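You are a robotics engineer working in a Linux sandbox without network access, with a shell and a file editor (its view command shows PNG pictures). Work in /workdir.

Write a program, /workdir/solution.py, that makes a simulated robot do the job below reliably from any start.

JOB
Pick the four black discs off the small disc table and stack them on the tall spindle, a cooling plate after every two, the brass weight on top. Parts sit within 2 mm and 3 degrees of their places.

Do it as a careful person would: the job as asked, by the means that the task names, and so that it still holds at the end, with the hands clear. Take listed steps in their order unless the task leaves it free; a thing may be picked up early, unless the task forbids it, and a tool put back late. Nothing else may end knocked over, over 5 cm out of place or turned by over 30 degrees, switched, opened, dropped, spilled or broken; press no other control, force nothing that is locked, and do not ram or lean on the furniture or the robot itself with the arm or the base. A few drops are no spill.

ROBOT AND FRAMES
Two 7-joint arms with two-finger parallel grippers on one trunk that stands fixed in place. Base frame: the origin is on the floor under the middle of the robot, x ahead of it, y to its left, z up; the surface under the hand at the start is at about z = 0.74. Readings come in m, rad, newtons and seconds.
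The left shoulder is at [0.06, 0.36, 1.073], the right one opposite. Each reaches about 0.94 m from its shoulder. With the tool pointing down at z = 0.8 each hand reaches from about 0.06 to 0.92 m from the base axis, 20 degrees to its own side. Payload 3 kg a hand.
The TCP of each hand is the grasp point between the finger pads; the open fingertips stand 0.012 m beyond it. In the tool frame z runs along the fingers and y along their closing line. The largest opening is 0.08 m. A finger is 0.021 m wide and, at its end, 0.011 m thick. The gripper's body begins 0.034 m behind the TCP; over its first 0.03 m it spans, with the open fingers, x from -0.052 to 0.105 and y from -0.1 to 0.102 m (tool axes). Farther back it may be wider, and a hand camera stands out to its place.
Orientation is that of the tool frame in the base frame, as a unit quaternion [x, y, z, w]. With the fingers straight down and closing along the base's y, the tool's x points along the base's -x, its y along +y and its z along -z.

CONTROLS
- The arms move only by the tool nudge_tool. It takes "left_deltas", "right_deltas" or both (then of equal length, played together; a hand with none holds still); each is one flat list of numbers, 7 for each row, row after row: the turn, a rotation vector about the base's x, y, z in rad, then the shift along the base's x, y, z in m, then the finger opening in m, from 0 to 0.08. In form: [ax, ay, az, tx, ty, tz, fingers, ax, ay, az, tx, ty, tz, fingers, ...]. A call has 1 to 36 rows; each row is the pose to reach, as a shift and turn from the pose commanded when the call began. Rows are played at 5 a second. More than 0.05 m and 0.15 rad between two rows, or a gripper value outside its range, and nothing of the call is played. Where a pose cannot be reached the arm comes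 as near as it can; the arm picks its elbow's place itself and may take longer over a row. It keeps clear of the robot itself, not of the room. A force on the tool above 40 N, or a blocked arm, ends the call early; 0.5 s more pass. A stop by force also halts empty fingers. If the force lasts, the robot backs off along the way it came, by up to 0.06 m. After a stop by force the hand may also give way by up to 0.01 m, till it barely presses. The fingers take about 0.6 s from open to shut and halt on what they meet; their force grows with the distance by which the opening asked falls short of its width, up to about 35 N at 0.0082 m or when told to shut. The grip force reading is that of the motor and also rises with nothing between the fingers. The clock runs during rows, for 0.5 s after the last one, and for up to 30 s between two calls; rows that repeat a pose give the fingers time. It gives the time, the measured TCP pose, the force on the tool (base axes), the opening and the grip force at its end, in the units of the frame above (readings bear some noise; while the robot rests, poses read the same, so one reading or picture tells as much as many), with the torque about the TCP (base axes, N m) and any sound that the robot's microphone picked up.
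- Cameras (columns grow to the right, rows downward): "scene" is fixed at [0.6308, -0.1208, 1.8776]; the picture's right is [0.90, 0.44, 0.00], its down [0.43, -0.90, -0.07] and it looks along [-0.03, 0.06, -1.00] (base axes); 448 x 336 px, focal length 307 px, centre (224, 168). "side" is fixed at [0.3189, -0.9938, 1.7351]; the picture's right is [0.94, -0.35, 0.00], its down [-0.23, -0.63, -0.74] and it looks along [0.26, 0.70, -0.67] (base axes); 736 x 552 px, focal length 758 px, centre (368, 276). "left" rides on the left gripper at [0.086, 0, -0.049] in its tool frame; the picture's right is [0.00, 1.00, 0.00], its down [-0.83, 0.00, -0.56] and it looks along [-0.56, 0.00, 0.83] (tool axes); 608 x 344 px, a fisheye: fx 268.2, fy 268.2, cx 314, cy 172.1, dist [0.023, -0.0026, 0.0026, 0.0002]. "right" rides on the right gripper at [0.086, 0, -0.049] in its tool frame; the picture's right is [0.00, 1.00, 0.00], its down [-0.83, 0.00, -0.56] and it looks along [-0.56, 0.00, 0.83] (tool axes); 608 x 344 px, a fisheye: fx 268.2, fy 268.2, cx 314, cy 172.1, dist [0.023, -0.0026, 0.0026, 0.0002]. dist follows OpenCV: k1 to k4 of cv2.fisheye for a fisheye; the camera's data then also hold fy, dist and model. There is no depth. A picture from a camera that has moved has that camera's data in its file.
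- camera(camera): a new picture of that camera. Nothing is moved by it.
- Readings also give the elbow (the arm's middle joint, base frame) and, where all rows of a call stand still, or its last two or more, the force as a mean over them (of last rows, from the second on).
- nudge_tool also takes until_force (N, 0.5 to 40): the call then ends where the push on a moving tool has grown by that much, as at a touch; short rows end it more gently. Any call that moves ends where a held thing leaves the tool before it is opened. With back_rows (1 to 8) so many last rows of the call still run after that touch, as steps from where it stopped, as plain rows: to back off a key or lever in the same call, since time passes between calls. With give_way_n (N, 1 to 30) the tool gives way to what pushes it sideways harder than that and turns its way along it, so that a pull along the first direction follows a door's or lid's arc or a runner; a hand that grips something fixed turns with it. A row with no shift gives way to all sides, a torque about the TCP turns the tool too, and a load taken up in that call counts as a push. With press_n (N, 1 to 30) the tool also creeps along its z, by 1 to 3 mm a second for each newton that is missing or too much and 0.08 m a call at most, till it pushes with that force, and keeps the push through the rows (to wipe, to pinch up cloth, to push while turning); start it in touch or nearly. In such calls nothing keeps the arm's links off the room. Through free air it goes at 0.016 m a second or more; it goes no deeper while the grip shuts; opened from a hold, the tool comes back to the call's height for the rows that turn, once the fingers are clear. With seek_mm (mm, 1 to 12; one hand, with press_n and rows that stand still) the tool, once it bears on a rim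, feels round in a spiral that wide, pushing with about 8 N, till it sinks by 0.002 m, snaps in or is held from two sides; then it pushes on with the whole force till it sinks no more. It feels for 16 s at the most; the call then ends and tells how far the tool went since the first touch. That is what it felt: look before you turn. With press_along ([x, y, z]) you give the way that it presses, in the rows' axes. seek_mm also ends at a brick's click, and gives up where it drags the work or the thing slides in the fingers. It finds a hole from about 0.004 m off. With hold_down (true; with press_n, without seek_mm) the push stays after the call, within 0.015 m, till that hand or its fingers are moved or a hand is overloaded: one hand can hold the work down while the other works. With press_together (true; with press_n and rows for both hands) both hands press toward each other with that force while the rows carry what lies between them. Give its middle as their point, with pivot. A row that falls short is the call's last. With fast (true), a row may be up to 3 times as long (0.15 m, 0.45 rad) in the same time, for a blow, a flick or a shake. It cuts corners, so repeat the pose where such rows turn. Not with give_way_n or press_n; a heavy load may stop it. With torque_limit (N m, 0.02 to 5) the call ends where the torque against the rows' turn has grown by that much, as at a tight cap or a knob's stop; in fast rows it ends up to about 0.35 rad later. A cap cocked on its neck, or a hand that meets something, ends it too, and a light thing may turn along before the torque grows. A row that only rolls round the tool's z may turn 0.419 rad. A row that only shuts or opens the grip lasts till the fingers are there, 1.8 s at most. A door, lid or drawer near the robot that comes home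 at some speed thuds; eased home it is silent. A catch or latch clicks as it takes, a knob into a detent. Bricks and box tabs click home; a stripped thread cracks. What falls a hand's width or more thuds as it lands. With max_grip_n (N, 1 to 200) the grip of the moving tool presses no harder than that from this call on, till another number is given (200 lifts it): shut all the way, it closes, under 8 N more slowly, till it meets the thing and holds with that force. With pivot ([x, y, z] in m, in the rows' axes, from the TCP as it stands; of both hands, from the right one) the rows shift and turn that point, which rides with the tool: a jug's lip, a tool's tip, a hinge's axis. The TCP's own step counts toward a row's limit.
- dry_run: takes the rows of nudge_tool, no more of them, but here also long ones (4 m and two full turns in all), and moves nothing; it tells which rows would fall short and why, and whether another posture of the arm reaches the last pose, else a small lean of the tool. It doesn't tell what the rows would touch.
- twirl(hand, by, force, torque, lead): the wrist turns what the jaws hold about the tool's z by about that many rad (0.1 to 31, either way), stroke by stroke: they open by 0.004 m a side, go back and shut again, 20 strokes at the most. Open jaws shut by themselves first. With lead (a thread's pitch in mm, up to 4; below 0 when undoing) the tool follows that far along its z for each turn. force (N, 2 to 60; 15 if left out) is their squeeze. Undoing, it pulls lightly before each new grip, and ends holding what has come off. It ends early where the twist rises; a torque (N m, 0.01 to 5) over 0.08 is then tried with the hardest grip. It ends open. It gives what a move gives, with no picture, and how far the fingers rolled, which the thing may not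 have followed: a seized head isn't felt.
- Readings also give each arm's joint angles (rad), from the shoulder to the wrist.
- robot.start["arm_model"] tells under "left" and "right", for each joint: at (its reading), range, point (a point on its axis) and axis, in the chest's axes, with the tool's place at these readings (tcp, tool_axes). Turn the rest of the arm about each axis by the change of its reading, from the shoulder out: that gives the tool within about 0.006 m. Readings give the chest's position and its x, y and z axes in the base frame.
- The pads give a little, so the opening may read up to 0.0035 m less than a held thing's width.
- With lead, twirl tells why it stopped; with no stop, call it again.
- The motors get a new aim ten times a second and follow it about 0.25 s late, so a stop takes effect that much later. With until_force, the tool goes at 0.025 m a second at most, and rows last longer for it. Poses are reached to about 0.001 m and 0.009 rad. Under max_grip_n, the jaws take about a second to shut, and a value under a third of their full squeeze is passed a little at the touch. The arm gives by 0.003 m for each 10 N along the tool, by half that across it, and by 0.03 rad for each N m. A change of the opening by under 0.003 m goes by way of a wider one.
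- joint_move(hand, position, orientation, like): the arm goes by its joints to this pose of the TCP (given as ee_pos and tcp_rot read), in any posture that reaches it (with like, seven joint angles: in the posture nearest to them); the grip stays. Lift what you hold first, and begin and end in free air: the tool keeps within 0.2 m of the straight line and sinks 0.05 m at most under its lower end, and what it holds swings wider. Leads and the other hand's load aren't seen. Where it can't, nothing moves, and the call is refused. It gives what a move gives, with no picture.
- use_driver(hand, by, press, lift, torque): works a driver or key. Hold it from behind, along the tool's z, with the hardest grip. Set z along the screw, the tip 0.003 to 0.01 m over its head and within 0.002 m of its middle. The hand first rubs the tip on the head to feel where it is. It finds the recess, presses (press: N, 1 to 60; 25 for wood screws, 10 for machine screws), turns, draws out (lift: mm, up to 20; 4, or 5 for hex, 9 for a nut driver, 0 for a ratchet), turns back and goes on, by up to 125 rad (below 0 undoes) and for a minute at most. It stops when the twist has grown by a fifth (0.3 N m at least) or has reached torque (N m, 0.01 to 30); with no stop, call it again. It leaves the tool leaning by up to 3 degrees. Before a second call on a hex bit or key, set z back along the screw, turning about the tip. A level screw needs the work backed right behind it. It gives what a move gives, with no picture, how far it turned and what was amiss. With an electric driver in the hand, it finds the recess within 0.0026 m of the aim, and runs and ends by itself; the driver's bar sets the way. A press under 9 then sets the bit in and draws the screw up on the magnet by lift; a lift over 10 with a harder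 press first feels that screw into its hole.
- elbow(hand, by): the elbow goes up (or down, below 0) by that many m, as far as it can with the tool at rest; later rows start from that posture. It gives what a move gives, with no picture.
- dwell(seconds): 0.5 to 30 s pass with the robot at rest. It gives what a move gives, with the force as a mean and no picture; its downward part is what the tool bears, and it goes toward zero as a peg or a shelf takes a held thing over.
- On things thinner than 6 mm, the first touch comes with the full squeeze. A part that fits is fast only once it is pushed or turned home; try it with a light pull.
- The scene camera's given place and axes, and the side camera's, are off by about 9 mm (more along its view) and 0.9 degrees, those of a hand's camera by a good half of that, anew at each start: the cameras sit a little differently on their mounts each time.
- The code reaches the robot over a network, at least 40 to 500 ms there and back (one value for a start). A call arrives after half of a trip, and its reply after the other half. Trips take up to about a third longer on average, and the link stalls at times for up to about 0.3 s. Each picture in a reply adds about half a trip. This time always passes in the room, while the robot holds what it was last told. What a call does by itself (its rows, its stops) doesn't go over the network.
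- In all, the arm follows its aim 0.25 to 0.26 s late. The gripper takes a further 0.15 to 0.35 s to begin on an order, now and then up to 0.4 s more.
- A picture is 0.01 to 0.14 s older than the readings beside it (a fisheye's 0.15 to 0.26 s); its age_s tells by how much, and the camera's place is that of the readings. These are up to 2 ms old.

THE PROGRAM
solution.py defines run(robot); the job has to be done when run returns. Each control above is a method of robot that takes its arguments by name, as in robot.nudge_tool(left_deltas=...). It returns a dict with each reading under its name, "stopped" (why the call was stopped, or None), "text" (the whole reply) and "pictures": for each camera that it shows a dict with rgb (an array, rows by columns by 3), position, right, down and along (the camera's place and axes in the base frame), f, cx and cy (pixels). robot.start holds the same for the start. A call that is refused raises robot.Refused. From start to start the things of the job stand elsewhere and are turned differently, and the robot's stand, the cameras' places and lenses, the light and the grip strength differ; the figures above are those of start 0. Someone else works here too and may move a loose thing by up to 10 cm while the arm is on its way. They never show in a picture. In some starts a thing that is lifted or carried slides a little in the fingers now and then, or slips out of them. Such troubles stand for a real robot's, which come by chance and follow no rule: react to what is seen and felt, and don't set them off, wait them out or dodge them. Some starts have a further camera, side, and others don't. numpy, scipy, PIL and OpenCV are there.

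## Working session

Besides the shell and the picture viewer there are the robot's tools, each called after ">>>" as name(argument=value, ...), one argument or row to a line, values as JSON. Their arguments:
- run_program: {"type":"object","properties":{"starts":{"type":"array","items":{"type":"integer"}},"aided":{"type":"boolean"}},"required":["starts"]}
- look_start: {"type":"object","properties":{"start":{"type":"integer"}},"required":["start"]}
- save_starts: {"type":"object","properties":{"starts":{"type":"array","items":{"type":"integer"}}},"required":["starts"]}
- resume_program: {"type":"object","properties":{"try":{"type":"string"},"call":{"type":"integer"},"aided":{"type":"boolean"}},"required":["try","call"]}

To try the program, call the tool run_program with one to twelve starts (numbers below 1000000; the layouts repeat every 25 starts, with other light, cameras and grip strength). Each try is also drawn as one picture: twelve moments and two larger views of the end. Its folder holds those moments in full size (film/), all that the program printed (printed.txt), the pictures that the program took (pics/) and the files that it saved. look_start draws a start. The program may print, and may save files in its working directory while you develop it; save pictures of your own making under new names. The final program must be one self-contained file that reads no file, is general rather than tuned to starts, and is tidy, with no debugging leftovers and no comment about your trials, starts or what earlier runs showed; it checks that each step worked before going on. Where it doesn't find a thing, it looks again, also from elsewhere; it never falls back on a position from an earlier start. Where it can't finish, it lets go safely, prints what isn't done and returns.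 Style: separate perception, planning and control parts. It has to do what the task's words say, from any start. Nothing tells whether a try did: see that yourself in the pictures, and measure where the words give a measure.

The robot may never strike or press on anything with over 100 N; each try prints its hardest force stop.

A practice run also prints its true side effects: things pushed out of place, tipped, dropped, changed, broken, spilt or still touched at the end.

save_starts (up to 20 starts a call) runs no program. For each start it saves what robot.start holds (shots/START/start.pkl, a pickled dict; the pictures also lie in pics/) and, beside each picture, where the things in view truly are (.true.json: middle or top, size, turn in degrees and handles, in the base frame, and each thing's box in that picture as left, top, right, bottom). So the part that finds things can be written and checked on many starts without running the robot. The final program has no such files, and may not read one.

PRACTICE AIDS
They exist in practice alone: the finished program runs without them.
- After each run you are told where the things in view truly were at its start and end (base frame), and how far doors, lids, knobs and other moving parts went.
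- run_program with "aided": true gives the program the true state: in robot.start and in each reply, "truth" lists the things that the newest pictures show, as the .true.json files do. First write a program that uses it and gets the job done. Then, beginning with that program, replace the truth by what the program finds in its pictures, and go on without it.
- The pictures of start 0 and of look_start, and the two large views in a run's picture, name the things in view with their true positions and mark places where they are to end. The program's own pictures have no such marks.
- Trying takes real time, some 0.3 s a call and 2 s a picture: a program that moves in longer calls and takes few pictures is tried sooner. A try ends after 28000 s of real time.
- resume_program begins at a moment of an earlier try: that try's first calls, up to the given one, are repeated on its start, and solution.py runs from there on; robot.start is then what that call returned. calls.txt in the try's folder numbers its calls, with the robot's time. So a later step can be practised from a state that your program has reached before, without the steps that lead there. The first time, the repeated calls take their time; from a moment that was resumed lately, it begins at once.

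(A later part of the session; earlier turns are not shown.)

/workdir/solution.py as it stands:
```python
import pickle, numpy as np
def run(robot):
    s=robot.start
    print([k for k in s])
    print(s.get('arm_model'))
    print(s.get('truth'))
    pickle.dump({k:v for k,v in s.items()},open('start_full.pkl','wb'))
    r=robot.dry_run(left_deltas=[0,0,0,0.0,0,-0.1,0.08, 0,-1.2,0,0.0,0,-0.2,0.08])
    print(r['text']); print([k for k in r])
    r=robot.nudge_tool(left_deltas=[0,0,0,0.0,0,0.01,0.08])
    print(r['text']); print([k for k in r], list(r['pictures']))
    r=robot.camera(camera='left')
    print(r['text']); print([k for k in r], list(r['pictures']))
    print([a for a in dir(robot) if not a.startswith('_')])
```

>>> run_program(
  starts=[0],
  aided=true,
)

```text
start 0: the program ran to its end; ended at 2 s after 3 calls; force stops 0; side effects: none; picture: runs/004_start0/film.png
truly, at the start (base frame, m): black disc middle [0.579, 0.284, 0.813], turned -90.0 degrees; black disc middle [0.579, 0.077, 0.813], turned -90.0 degrees; small cooling plate middle [0.786, -0.13, 0.813], turned -90.0 degrees; black disc middle [0.786, 0.284, 0.813], turned -90.0 degrees; black disc middle [0.786, 0.077, 0.813], turned -90.0 degrees; small cooling plate middle [0.786, -0.34, 0.813], turned -90.0 degrees; brass ring weight middle [0.66, -0.035, 0.757], turned -172.0 degrees
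truly, at the end (base frame, m): black disc middle [0.579, 0.284, 0.813], turned -90.0 degrees; black disc middle [0.579, 0.077, 0.813], turned -90.0 degrees; small cooling plate middle [0.786, -0.13, 0.813], turned -90.0 degrees; black disc middle [0.786, 0.284, 0.813], turned -90.0 degrees; black disc middle [0.786, 0.077, 0.813], turned -90.0 degrees; small cooling plate middle [0.786, -0.34, 0.813], turned -90.0 degrees; brass ring weight middle [0.66, -0.035, 0.757], turned -172.0 degrees
ze': [0.175, 0.175, 0.002], 'yaw': -90.0, 'tilt': 0, 'foot_top_z': [0.812, 0.814]}, {'name': 'black disc', 'centre': [0.579, 0.077, 0.813], 'size': [0.175, 0.175, 0.002], 'yaw': -90.0, 'tilt': 0, 'foot_top_z': [0.812, 0.814]}, {'name': 'small cooling plate', 'centre': [0.786, -0.13, 0.813], 'size': [0.178, 0.178, 0.003], 'yaw': -90.0, 'tilt': 0, 'foot_top_z': [0.812, 0.815]}, {'name': 'black disc', 'centre': [0.786, 0.284, 0.813], 'size': [0.175, 0.175, 0.002], 'yaw': -90.0, 'tilt': 0, 'foot_top_z': [0.812, 0.814]}, {'name': 'black disc', 'centre': [0.786, 0.077, 0.813], 'size': [0.175, 0.175, 0.002], 'yaw': -90.0, 'tilt': 0, 'foot_top_z': [0.812, 0.814]}, {'name': 'small cooling plate', 'centre': [0.786, -0.34, 0.813], 'size': [0.178, 0.178, 0.003], 'yaw': -90.0, 'tilt': 0, 'foot_top_z': [0.812, 0.815]}, {'name': 'brass ring weight', 'centre': [0.66, -0.035, 0.757], 'size': [0.08, 0.08, 0.034], 'yaw': -172.0, 'tilt': 0, 'foot_top_z': [0.74, 0.774]}]
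left hand would fall short: row 2 (row 2: joint 2, 5 at its end (1 is at the shoulder); short by 0.004 m and 0.035 rad; another posture of the arm reaches the last pose)
['stopped', 'text', 'left hand would fall short', 'truth', 'pictures']
time: 1.1
left_ee_pos: [0.5275, 0.2098, 1.0807]
left_tcp_rot: [-0.001, 1.0, 0.0, 0.0]
left_contact_force: [0.0, -0.1, -0.5]
left_torque: [0.01, -0.01, -0.02]
left_opening: 0.0801
left_finger_force: 0.0
left_joint angles: [0.218, -0.178, 0.089, 2.244, 0.017, 1.073, 0.298]
left_elbow: [0.085, 0.3473, 1.3957]
right_ee_pos: [0.5986, -0.296, 1.1356]
right_tcp_rot: [-0.001, 1.0, -0.001, 0.0]
right_contact_force: [0.8, -0.1, 0.2]
right_torque: [0.01, -0.04, -0.02]
right_opening: 0.0797
right_finger_force: 0.0
right_joint angles: [0.093, -0.056, 0.026, 1.967, 0.002, 1.23, 0.117]
right_elbow: [0.1238, -0.353, 1.3909]
left joints allow a turn about the tool's z of: [4.014, -1.745]
chest position: [0.0004, -0.0008, 1.0726]
chest axes: [[1.0, 0.0, 0.0], [0.0, 1.0, 0.0], [0.0, 0.0, 1.0]]
['stopped', 'text', 'time', 'left_ee_pos', 'left_tcp_rot', 'left_contact_force', 'left_torque', 'left_opening', 'left_finger_force', 'left_joint angles', 'left_elbow', 'right_ee_pos', 'right_tcp_rot', 'right_contact_force', 'right_torque', 'right_opening', 'right_finger_force', 'right_joint angles', 'right_elbow', "left joints allow a turn about the tool's z of", 'chest position', 'chest axes', 'truth', 'pictures'] []
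taken
['stopped', 'text', 'taken', 'truth', 'pictures'] ['left']
['Refused', 'start']
```

```bash
cd /workdir; ls -R runs/004_start0 | head -40; head -c 4500 runs/004_start0/printed.txt; cat runs/004_start0/calls.txt
```

```text
runs/004_start0:
calls.txt
film
film.png
pics
printed.txt
solution.py
start_full.pkl

runs/004_start0/film:
00_0s.png
01_0s.png
02_0s.png
03_0s.png
04_0s.png
05_0s.png
06_2s.png
07_2s.png
08_2s.png
09_2s.png
10_2s.png
11_2s.png

runs/004_start0/pics:
000_left.json
000_left.png
000_right.json
000_right.png
000_scene.json
000_scene.png
000_side.json
000_side.png
003_left.json
003_left.png
['stopped', 'text', 'time', 'left_ee_pos', 'left_tcp_rot', 'left_contact_force', 'left_torque', 'left_opening', 'left_finger_force', 'left_joint angles', 'left_elbow', 'right_ee_pos', 'right_tcp_rot', 'right_contact_force', 'right_torque', 'right_opening', 'right_finger_force', 'right_joint angles', 'right_elbow', 'chest position', 'chest axes', 'truth', 'pictures', 'arm_model']
{'left': {'at': [0.21799, -0.16685, 0.08919, 2.26282, 0.0171, 1.04493, 0.29775], 'range': [[-2.86234, 2.86234], [-1.72788, 1.72788], [-2.86234, 2.86234], [0.10472, 3.03687], [-2.86234, 2.86234], [-0.57596, 3.12414], [-3.64774, 2.07694]], 'point': [[0.06, 0.36, 0.0], [0.06, 0.36, 0.0], [0.0088, 0.3713, 0.3116], [0.0863, 0.3467, 0.3253], [0.443, 0.2359, 0.2039], [0.443, 0.2359, 0.2039], [0.5272, 0.2101, 0.0969]], 'axis': [[0.0, 0.0, -1.0], [0.2163, 0.9763, 0.0], [0.1621, -0.0359, -0.9861], [0.3011, 0.9535, 0.0148], [-0.827, 0.2534, 0.5019], [0.2929, 0.9561, -0.0001], [-0.0001, 0.0001, 1.0]], 'slides': [False, False, False, False, False, False, False], 'tcp': [0.5272, 0.2101, -0.0031], 'tool_axes': [[-1.0, -0.0004, -0.0001], [-0.0004, 1.0, -0.0001], [0.0001, -0.0001, -1.0]]}, 'right': {'at':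 [0.09268, -0.05672, 0.02601, 1.96751, 0.00157, 1.23081, 0.11764], 'range': [[-2.86234, 2.86234], [-1.72788, 1.72788], [-2.86234, 2.86234], [0.10472, 3.03687], [-2.86234, 2.86234], [-0.57596, 3.12414], [-3.64774, 2.07694]], 'point': [[0.06, -0.36, 0.0], [0.06, -0.36, 0.0], [0.0422, -0.3617, 0.3155], [0.1239, -0.3519, 0.3202], [0.5107, -0.3059, 0.2699], [0.5107, -0.3059, 0.2699], [0.5981, -0.2955, 0.1629]], 'axis': [[0.0, 0.0, 1.0], [-0.0925, 0.9957, 0.0], [-0.0565, -0.0052, 0.9984], [-0.1183, 0.993, -0.0015], [0.9362, 0.111, -0.3336], [-0.1178, 0.993, -0.0001], [-0.0001, -0.0001, -1.0]], 'slides': [False, False, False, False, False, False, False], 'tcp': [0.5981, -0.2956, 0.0629], 'tool_axes': [[-1.0, -0.0005, 0.0001], [-0.0005, 1.0, -0.0001], [-0.0001, -0.0001, -1.0]]}}
[{'name': 'black disc', 'centre': [0.579, 0.284, 0.813], 'size': [0.175, 0.175, 0.002], 'yaw': -90.0, 'tilt': 0, 'foot_top_z': [0.812, 0.814]}, {'name': 'black disc', 'centre': [0.579, 0.077, 0.813], 'size': [0.175, 0.175, 0.002], 'yaw': -90.0, 'tilt': 0, 'foot_top_z': [0.812, 0.814]}, {'name': 'small cooling plate', 'centre': [0.786, -0.13, 0.813], 'size': [0.178, 0.178, 0.003], 'yaw': -90.0, 'tilt': 0, 'foot_top_z': [0.812, 0.815]}, {'name': 'black disc', 'centre': [0.786, 0.284, 0.813], 'size': [0.175, 0.175, 0.002], 'yaw': -90.0, 'tilt': 0, 'foot_top_z': [0.812, 0.814]}, {'name': 'black disc', 'centre': [0.786, 0.077, 0.813], 'size': [0.175, 0.175, 0.002], 'yaw': -90.0, 'tilt': 0, 'foot_top_z': [0.812, 0.814]}, {'name': 'small cooling plate', 'centre': [0.786, -0.34, 0.813], 'size': [0.178, 0.178, 0.003], 'yaw': -90.0, 'tilt': 0, 'foot_top_z': [0.812, 0.815]}, {'name': 'brass ring weight', 'centre': [0.66, -0.035, 0.757], 'size': [0.08, 0.08, 0.034], 'yaw': -172.0, 'tilt': 0, 'foot_top_z': [0.74, 0.774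]}]
left hand would fall short: row 2 (row 2: joint 2, 5 at its end (1 is at the shoulder); short by 0.004 m and 0.035 rad; another posture of the arm reaches the last pose)
['stopped', 'text', 'left hand would fall short', 'truth', 'pictures']
time: 1.1
left_ee_pos: [0.5275, 0.2098, 1.0807]
left_tcp_rot: [-0.001, 1.0, 0.0, 0.0]
left_contact_force: [0.0, -0.1, -0.5]
left_torque: [0.01, -0.01, -0.02]
left_opening: 0.0801
left_finger_force: 0.0
left_joint angles: [0.218, -0.178, 0.089, 2.244, 0.017, 1.073, 0.298]
left_elbow: [0.085, 0.3473, 1.3957]
right_ee_pos: [0.5986, -0.296, 1.1356]
right_tcp_rot: [-0.001, 1.0, -0.001, 0.0]
right_contact_force: [0.8, -0.1, 0.2]
right_torque: [0.01, -0.04, -0.02]
right_opening: 0.0797
right_finger_force: 0.0
right_joint angles: [0.093, -0.056, 0.026, 1.967, 0.002, 1.23, 0.117]
right_elbow: [0.1238, -0.353, 1.3909]
left joints allow a turn about the tool's z of: [4.014, -1.745]
chest position: [0.0004, -0.0008, 1.0726]
chest axes: [[1.0, 0.0, 0.0], [0.0, 1.0, 0.0], [0.0, 0.0, 1.0]]
['stopped', 'text', 'time', 'left_ee_pos', 'left_tcp_rot', 'left_contact_force', 'left_torque', 'left_opening', 'left_finger_force', 'left_joint angles', 'left_elbow', 'right_ee_pos', 'right_tcp_rot', 'right_contact_force', 'right_torque', 'right_opening', 'right_finger_force', 'right_joint angles', 'right_elbow', "left joints allow a turn about the tool's z of", 'chest position', 'chest axes', 'truth', 'pictures'] []
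taken
['stopped', 'text', 'taken', 'truth', 'pictures'] ['left'1 0.2 s dry_run
2 1.1 s nudge_tool
3 1.3 s camera
```

```bash
cd /workdir; mkdir -p dev; cat > dev/geo.py <<'EOF'
import numpy as np, json, pickle, cv2
from PIL import Image
def cam_R(c): return np.array([c['right'],c['down'],c['along']],float)
def project(c,P):
    P=np.atleast_2d(P); X=(P-np.array(c['position']))@cam_R(c).T
    if c.get('model')=='fisheye':
        r=np.hypot(X[:,0],X[:,1]); th=np.arctan2(r,X[:,2]); k=c['dist']
        td=th*(1+k[0]*th**2+k[1]*th**4+k[2]*th**6+k[3]*th**8); s=td/np.maximum(r,1e-12)
        return np.c_[c['cx']+c['f']*X[:,0]*s,c['cy']+c['fy']*X[:,1]*s]
    return np.c_[c['cx']+c['f']*X[:,0]/X[:,2],c['cy']+c['f']*X[:,1]/X[:,2]]
def rays(c,uv):
    uv=np.atleast_2d(np.array(uv,float))
    x=(uv[:,0]-c['cx'])/c['f']; y=(uv[:,1]-c['cy'])/c.get('fy',c['f'])
    if c.get('model')=='fisheye':
        td=np.hypot(x,y); k=c['dist']; th=td.copy()
        for _ in range(8): th=td/(1+k[0]*th**2+k[1]*th**4+k[2]*th**6+k[3]*th**8)
        s=np.sin(th)/np.maximum(td,1e-12); d=np.c_[x*s,y*s,np.cos(th)]
    else:
        d=np.c_[x,y,np.ones(len(x))]; d/=np.linalg.norm(d,axis=1)[:,None]
    return d@cam_R(c)
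def onz(c,uv,z):
    d=rays(c,uv); p=np.array(c['position']); return p+d*((z-p[2])/d[:,2])[:,None]
def tri(obs):
    A=np.zeros((3,3)); b=np.zeros(3)
    for c,uv in obs:
        d=rays(c,uv)[0]; M=np.eye(3)-np.outer(d,d); A+=M; b+=M@np.array(c['position'])
    return np.linalg.solve(A,b)
def load(path):
    c=json.load(open(path.replace('.png','.json'))); c['rgb']=np.array(Image.open(path).convert('RGB')); return c
def ortho(c,z,x0,x1,y0,y1,res=0.001):
    xs=np.arange(x1,x0,-res); ys=np.arange(y1,y0,-res)
    Y,X=np.meshgrid(ys,xs); P=np.c_[X.ravel(),Y.ravel(),np.full(X.size,z)]
    uv=project(c,P).astype(np.float32)
    return cv2.remap(c['rgb'],uv[:,0].reshape(X.shape),uv[:,1].reshape(X.shape),cv2.INTER_CUBIC)
def sheet(ims,cols,path,scale=1.0):
    ims=[np.array(Image.open(i).convert('RGB')) if isinstance(i,str) else i for i in ims]
    h=max(i.shape[0] for i in ims); w=max(i.shape[1] for i in ims); rows=-(-len(ims)//cols)
    S=np.zeros((h*rows,w*cols,3),np.uint8)
    for k,i in enumerate(ims): S[k//cols*h:k//cols*h+i.shape[0],k%cols*w:k%cols*w+i.shape[1]]=i
    if scale!=1: S=cv2.resize(S,None,fx=scale,fy=scale,interpolation=cv2.INTER_AREA if scale<1 else cv2.INTER_CUBIC)
    Image.fromarray(S).save(path)
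EOF
cat > tmp/a.py <<'EOF'
import sys; sys.path.insert(0,'dev')
from geo import *
ims=[]
for s in range(12):
    c=load(f'shots/{s}/pics/000_scene.png')
    im=ortho(c,0.76,0.2,1.2,-0.65,0.65,0.003).copy()
    for x in np.arange(0.3,1.2,0.1): cv2.line(im,(0,int((1.2-x)/0.003)),(8,int((1.2-x)/0.003)),(255,0,0))
    for y in np.arange(-.6,0.65,0.1): cv2.line(im,(int((.65-y)/0.003),0),(int((.65-y)/0.003),8),(255,0,0))
    cv2.putText(im,str(s),(10,30),0,0.8,(255,255,0),2)
    ims.append(im)
sheet(ims,4,'tmp/s.png')
EOF
python3 tmp/a.py
```

```text
(no output)
```

View /workdir/tmp/s.png

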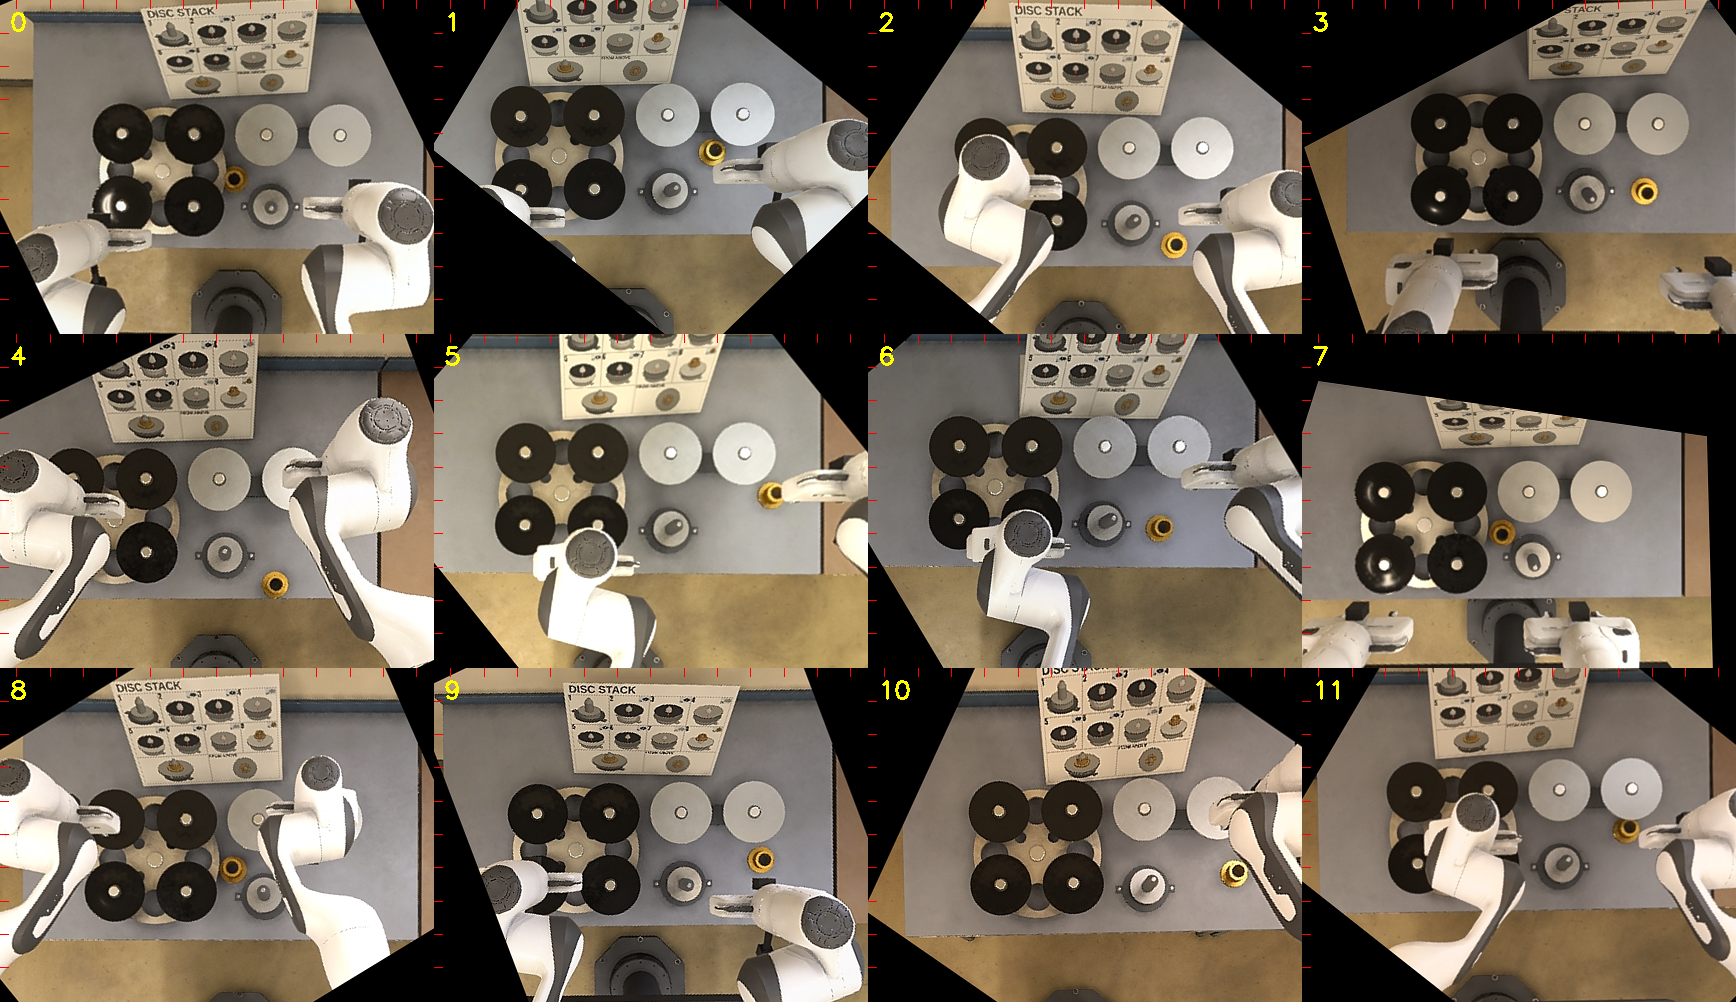

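```bash
cd /workdir; cat > dev/ctl.py <<'EOF'
import numpy as np, pickle, math
from scipy.spatial.transform import Rotation as Rot
np.set_printoptions(precision=4,suppress=True,linewidth=200)
def tool_R(heading,pitch,roll):
    """z along heading, pitched down; roll 0: tool x (camera) below, y horizontal"""
    h,p=np.radians(heading),np.radians(pitch)
    z=np.array([np.cos(h)*np.cos(p),np.sin(h)*np.cos(p),-np.sin(p)])
    y=np.array([-np.sin(h),np.cos(h),0]); x=np.cross(y,z)
    return np.c_[x,y,z]@Rot.from_euler('z',roll,degrees=True).as_matrix()
class Bot:
    def __init__(s,robot):
        s.r=robot; s.last=robot.start; s.truth=robot.start.get('truth')
        s.open={h:min(0.08,robot.start[h+'_opening']) for h in('left','right')}
    def pose(s,h): return np.array(s.last[h+'_ee_pos']),Rot.from_quat(s.last[h+'_tcp_rot']).as_matrix()
    def take(s,r):
        if 'left_ee_pos' in r: s.last=r
        if r.get('truth'): s.truth=r['truth']
        if r.get('stopped'): print('STOPPED',r['stopped'])
        for l in r['text'].split('\n'):
            if not l.startswith(('time','left_','right_','chest','taken','left joints','right joints')): print('  >>',l)
        return r
    def path(s,h,wps,step=0.04,ang=0.12,**kw):
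        p,R=s.pose(h); o=s.open[h]; seq=[]
        for w in wps:
            p1=p if w[0] is None else np.array(w[0],float); R1=R if w[1] is None else w[1]; o1=o if len(w)<3 or w[2] is None else w[2]
            rv=Rot.from_matrix(R1@R.T).as_rotvec()
            n=max(1,math.ceil(np.linalg.norm(p1-p)/step),math.ceil(np.linalg.norm(rv)/ang),w[3] if len(w)>3 else 1)
            for k in range(1,n+1): seq.append((p+(p1-p)*k/n,Rot.from_rotvec(rv*k/n).as_matrix()@R,o+(o1-o)*k/n))
            p,R,o=p1,R1,o1
        for i in range(0,len(seq),36):
            p0,R0=s.pose(h); rows=[]
            for p,R,o in seq[i:i+36]: rows+=[*Rot.from_matrix(R@R0.T).as_rotvec(),*(p-p0),min(.08,max(0,o))]
            r=s.take(s.r.nudge_tool(**{h+'_deltas':[float(v) for v in rows]},**kw))
            s.open[h]=o
            if r['stopped']: break
        pm,Rm=s.pose(h)
        print(h,'t',r['time'],'at',pm,'err',round(1e3*np.linalg.norm(pm-p),1),round(np.degrees(Rot.from_matrix(Rm@R.T).magnitude()),1),'F',r[h+'_contact_force'],'T',r[h+'_torque'],'op',r[h+'_opening'],r[h+'_finger_force'],'q',np.round(r[h+'_joint angles'],2))
        return r
    def go(s,h,p=None,R=None,o=None,n=1,**kw): return s.path(h,[(p,R,o,n)],**kw)
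    def jmove(s,h,p,R,like=None):
        kw={} if like is None else {'like':[float(v) for v in like]}
        r=s.take(s.r.joint_move(hand=h,position=[float(v) for v in p],orientation=[float(v) for v in Rot.from_matrix(R).as_quat()],**kw))
        print(h,'jmove t',r['time'],s.pose(h)[0],'q',np.round(r[h+'_joint angles'],2),'elbow',r[h+'_elbow']); return r
    def cam(s,c): return s.take(s.r.camera(camera=c))['pictures'][c]
EOF
cat > dev/mk.sh <<'EOF'
#!/bin/bash
cat /workdir/dev/ctl.py "$@" > /workdir/solution.py
EOF
chmod +x dev/mk.sh
cat > tmp/e1.py <<'EOF'
def run(robot):
    b=Bot(robot)
    S=np.array([0.57,-0.135,0])
    b.go('left',[0.5,0.36,1.1])
    # spindle from several sides with right camera
    for p,h,pi in [([0.60,-0.135,1.0],0,90),([0.62,-0.135,0.95],0,110),([0.50,-0.135,0.93],0,90),([0.44,-0.135,0.86],0,90),([0.42,-0.135,0.76],0,80),([0.42,-0.135,0.95],0,90),([0.76,-0.13,0.95],0,100),([0.76,-0.13,0.88],0,100),([0.68,-0.04,0.9],0,100)]:
        b.go('right',p,tool_R(h,pi,0)); b.cam('right')
    b.go('right',[0.55,-0.4,1.1],tool_R(0,90,0))
    for p,h,pi in [([0.60,0.284,1.0],0,110),([0.56,0.284,0.88],0,105),([0.42,0.284,0.9],0,90),([0.42,0.284,0.76],0,80),([0.42,0.18,0.76],0,80),([0.42,0.18,0.74],0,80)]:
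        b.go('left',p,tool_R(h,pi,0)); b.cam('left')
    b.cam('side')
EOF
dev/mk.sh tmp/e1.py
```

```text
(no output)
```

>>> run_program(
  starts=[0],
  aided=true,
)

```text
start 0: the program ran to its end; ended at 34 s after 33 calls; force stops 0; side effects: none; picture: runs/005_start0/film.png
truly, at the start (base frame, m): black disc middle [0.579, 0.284, 0.813], turned -90.0 degrees; black disc middle [0.579, 0.077, 0.813], turned -90.0 degrees; small cooling plate middle [0.786, -0.13, 0.813], turned -90.0 degrees; black disc middle [0.786, 0.284, 0.813], turned -90.0 degrees; black disc middle [0.786, 0.077, 0.813], turned -90.0 degrees; small cooling plate middle [0.786, -0.34, 0.813], turned -90.0 degrees; brass ring weight middle [0.66, -0.035, 0.757], turned -172.0 degrees
truly, at the end (base frame, m): black disc middle [0.579, 0.284, 0.813], turned -90.0 degrees; black disc middle [0.579, 0.077, 0.813], turned -90.0 degrees; small cooling plate middle [0.786, -0.13, 0.813], turned -90.0 degrees; black disc middle [0.786, 0.284, 0.813], turned -90.0 degrees; black disc middle [0.786, 0.077, 0.813], turned -90.0 degrees; small cooling plate middle [0.786, -0.34, 0.813], turned -90.0 degrees; brass ring weight middle [0.66, -0.035, 0.757], turned -172.0 degrees
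3, 0.0] op 0.0801 0.2 q [ 0.09 -0.35 -0.09  2.36 -0.03  1.12  0.02]
right t 3.4 at [ 0.5997 -0.1334  1.0002] err 1.6 0.2 F [-0.6, 0.1, 0.7] T [0.01, 0.01, -0.01] op 0.0797 0.1 q [ 0.24  0.19  0.16  2.02 -0.04  0.94  0.42]
right t 5.2 at [ 0.6189 -0.1355  0.9497] err 1.2 0.7 F [0.2, -0.5, 0.3] T [0.0, 0.01, 0.01] op 0.0797 0.1 q [0.21 0.48 0.16 1.68 0.06 1.31 0.34]
right t 7.3 at [ 0.5    -0.1345  0.9299] err 0.5 0.4 F [0.0, 0.8, -0.9] T [-0.01, -0.05, -0.01] op 0.0797 0.0 q [ 0.28  0.06  0.19  2.4  -0.03  0.68  0.49]
right t 9.1 at [ 0.4392 -0.1357  0.8605] err 1.2 0.3 F [0.0, -0.3, -0.2] T [0.04, 0.02, -0.01] op 0.0797 0.1 q [ 0.31  0.1   0.22  2.6  -0.04  0.44  0.56]
right t 10.9 at [ 0.4213 -0.1353  0.7609] err 1.6 0.2 F [-0.7, -0.5, -0.3] T [0.02, -0.02, 0.03] op 0.0797 0.2 q [ 0.78  0.42 -0.3   2.63 -0.61 -0.06  1.13]
right t 13.2 at [ 0.4183 -0.1331  0.9502] err 2.6 0.3 F [0.1, 0.3, -0.2] T [-0.02, 0.0, 0.01] op 0.0797 0.0 q [ 0.35 -0.18  0.22  2.62  0.05  0.7   0.53]
right t 16.2 at [ 0.7591 -0.1307  0.9498] err 1.2 0.1 F [-0.7, 0.2, 0.3] T [0.01, 0.01, 0.01] op 0.0797 0.0 q [0.27 0.87 0.06 1.03 0.01 1.41 0.31]
right t 17.6 at [ 0.7636 -0.1295  0.8796] err 3.7 0.1 F [0.9, 0.1, 1.0] T [0.04, 0.04, -0.02] op 0.0797 0.1 q [0.27 0.95 0.06 1.07 0.01 1.29 0.3 ]
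right t 19.5 at [ 0.6792 -0.041   0.8993] err 1.5 0.2 F [1.0, -1.4, 0.6] T [0.08, 0.03, -0.05] op 0.0797 0.0 q [0.39 0.74 0.09 1.4  0.01 1.16 0.45]
right t 22.8 at [ 0.5512 -0.4018  1.1012] err 2.5 0.2 F [-0.2, 0.8, 0.1] T [-0.04, 0.06, -0.02] op 0.0797 0.1 q [ 0.04 -0.19 -0.12  2.2  -0.02  1.13 -0.07]
left t 24.3 at [0.5989 0.2857 1.0004] err 2.1 0.1 F [-0.5, -0.2, 0.9] T [-0.01, -0.06, 0.02] op 0.0801 0.1 q [ 0.15  0.26 -0.03  1.86  0.05  1.36  0.1 ]
left t 26.2 at [0.5593 0.2834 0.8806] err 1.1 0.1 F [0.3, -0.1, -1.2] T [0.02, -0.01, -0.01] op 0.0801 0.0 q [ 0.16  0.29 -0.01  2.18  0.05  0.93  0.11]
left t 28.1 at [0.4187 0.2843 0.8998] err 1.3 0.2 F [0.3, 0.1, -1.2] T [-0.01, 0.02, -0.02] op 0.0801 0.0 q [ 0.19 -0.21  0.02  2.83  0.    0.52  0.2 ]
left t 29.9 at [0.4203 0.2845 0.7576] err 2.5 0.2 F [-0.5, -0.1, -0.2] T [-0.02, -0.02, 0.0] op 0.0801 0.1 q [ 0.46  0.4  -0.31  2.83 -0.35 -0.26  0.54]
left t 31.6 at [0.4216 0.1788 0.7615] err 2.5 0.2 F [0.8, -0.7, -0.1] T [-0.01, -0.01, 0.01] op 0.0801 0.0 q [ 0.76  0.4  -0.28  2.73 -0.16 -0.13  0.67]
left t 32.8 at [0.4213 0.1818 0.7413] err 2.6 0.4 F [-0.5, 0.3, -0.2] T [0.0, 0.0, 0.03] op 0.0801 0.1 q [ 0.71  0.48 -0.24  2.71 -0.17 -0.19  0.67]
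```

```bash
cd /workdir; ls runs/005_start0/pics/*.png | tr '\n' ' '; python3 -c "
import sys,glob; sys.path.insert(0,'dev')
from geo import *
f=sorted(glob.glob('runs/005_start0/pics/*.png'))[4:]
sheet(f[:15],3,'tmp/s.png')
"
```

```text
runs/005_start0/pics/000_left.png runs/005_start0/pics/000_right.png runs/005_start0/pics/000_scene.png runs/005_start0/pics/000_side.png runs/005_start0/pics/003_right.png runs/005_start0/pics/006_right.png runs/005_start0/pics/008_right.png runs/005_start0/pics/010_right.png runs/005_start0/pics/013_right.png runs/005_start0/pics/015_right.png runs/005_start0/pics/018_right.png runs/005_start0/pics/020_right.png runs/005_start0/pics/022_right.png runs/005_start0/pics/026_left.png runs/005_start0/pics/028_left.png runs/005_start0/pics/031_left.png runs/005_start0/pics/033_left.png runs/005_start0/pics/035_left.png runs/005_start0/pics/037_left.png runs/005_start0/pics/038_side.png 
```

View /workdir/tmp/s.png

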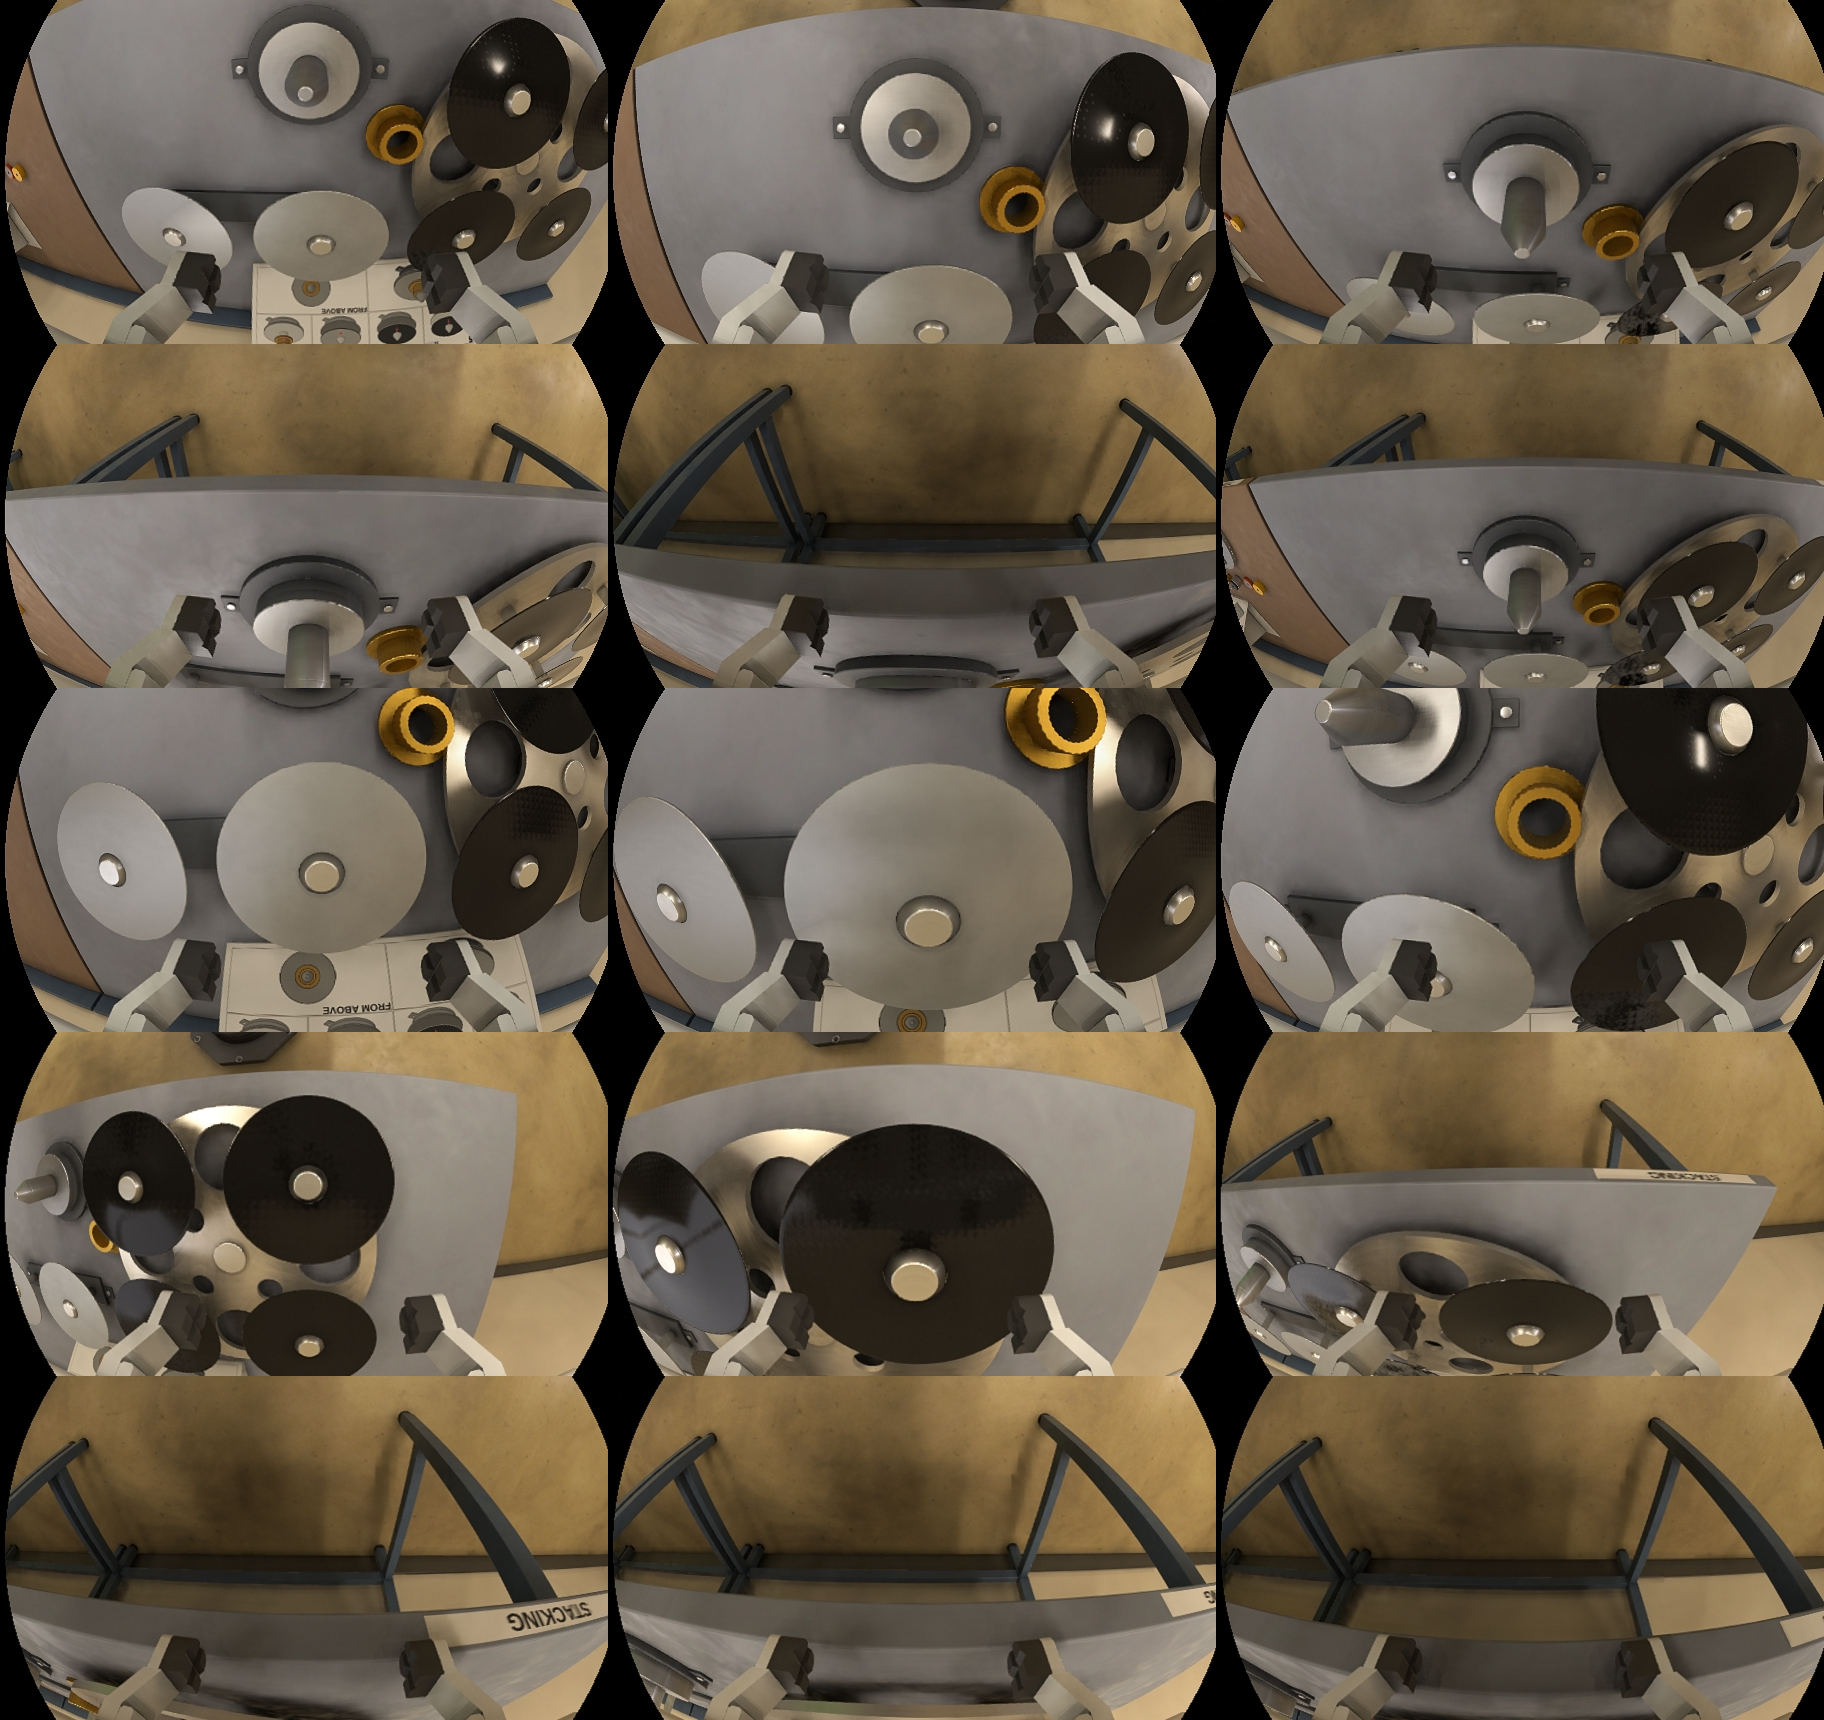

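```bash
cd /workdir; cat > tmp/a.py <<'EOF'
import sys; sys.path.insert(0,'dev')
from geo import *
from scipy.optimize import least_squares
from scipy.ndimage import map_coordinates, gaussian_filter
P='runs/005_start0/pics/%03d_%s.png'
cs={k:load(P%(k,'right')) for k in (3,6,8,10,15,18,20,22)}
print(tri([(cs[3],(305,93)),(cs[6],(912-608,137)),(cs[8],(1522-1216,253)),(cs[15],(1522-1216,631-344)),(cs[22],(1323-1216,712-688))]))
print('bolt1',tri([(cs[3],(239,69)),(cs[6],(841-608,128)),(cs[8],(1452-1216,175)),(cs[10],(231,607-344))]))
print('bolt2',tri([(cs[3],(380,69)),(cs[6],(993-608,128)),(cs[8],(1601-1216,175)),(cs[10],(388,607-344))]))
print('peg',tri([(cs[3],(320,245)),(cs[6],(931-608,331)),(cs[18],(321,875-688)),(cs[20],(928-608,928-688))]))
def crop(c,uv,w=90,s=5):
    u,v=int(uv[0]),int(uv[1]); im=cv2.copyMakeBorder(c['rgb'],w,w,w,w,0)[v:v+2*w,u:u+2*w]
    return cv2.resize(im,None,fx=s,fy=s,interpolation=cv2.INTER_CUBIC)
cl=load(P%(28,'left'))
sheet([crop(cs[8],(308,185)),crop(cs[6],(308,125)),crop(cs[20],(320,240),45,10),crop(cl,(308,248),45,10)],2,'tmp/s.png',0.8)
EOF
python3 tmp/a.py
```

```text
[ 0.57563501 -0.13962173  0.84919825]
bolt1 [ 0.5761262  -0.21875895  0.74605977]
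bolt2 [ 0.57752086 -0.0565128   0.74396594]
peg [ 0.78743819 -0.12442264  0.81594878]
```

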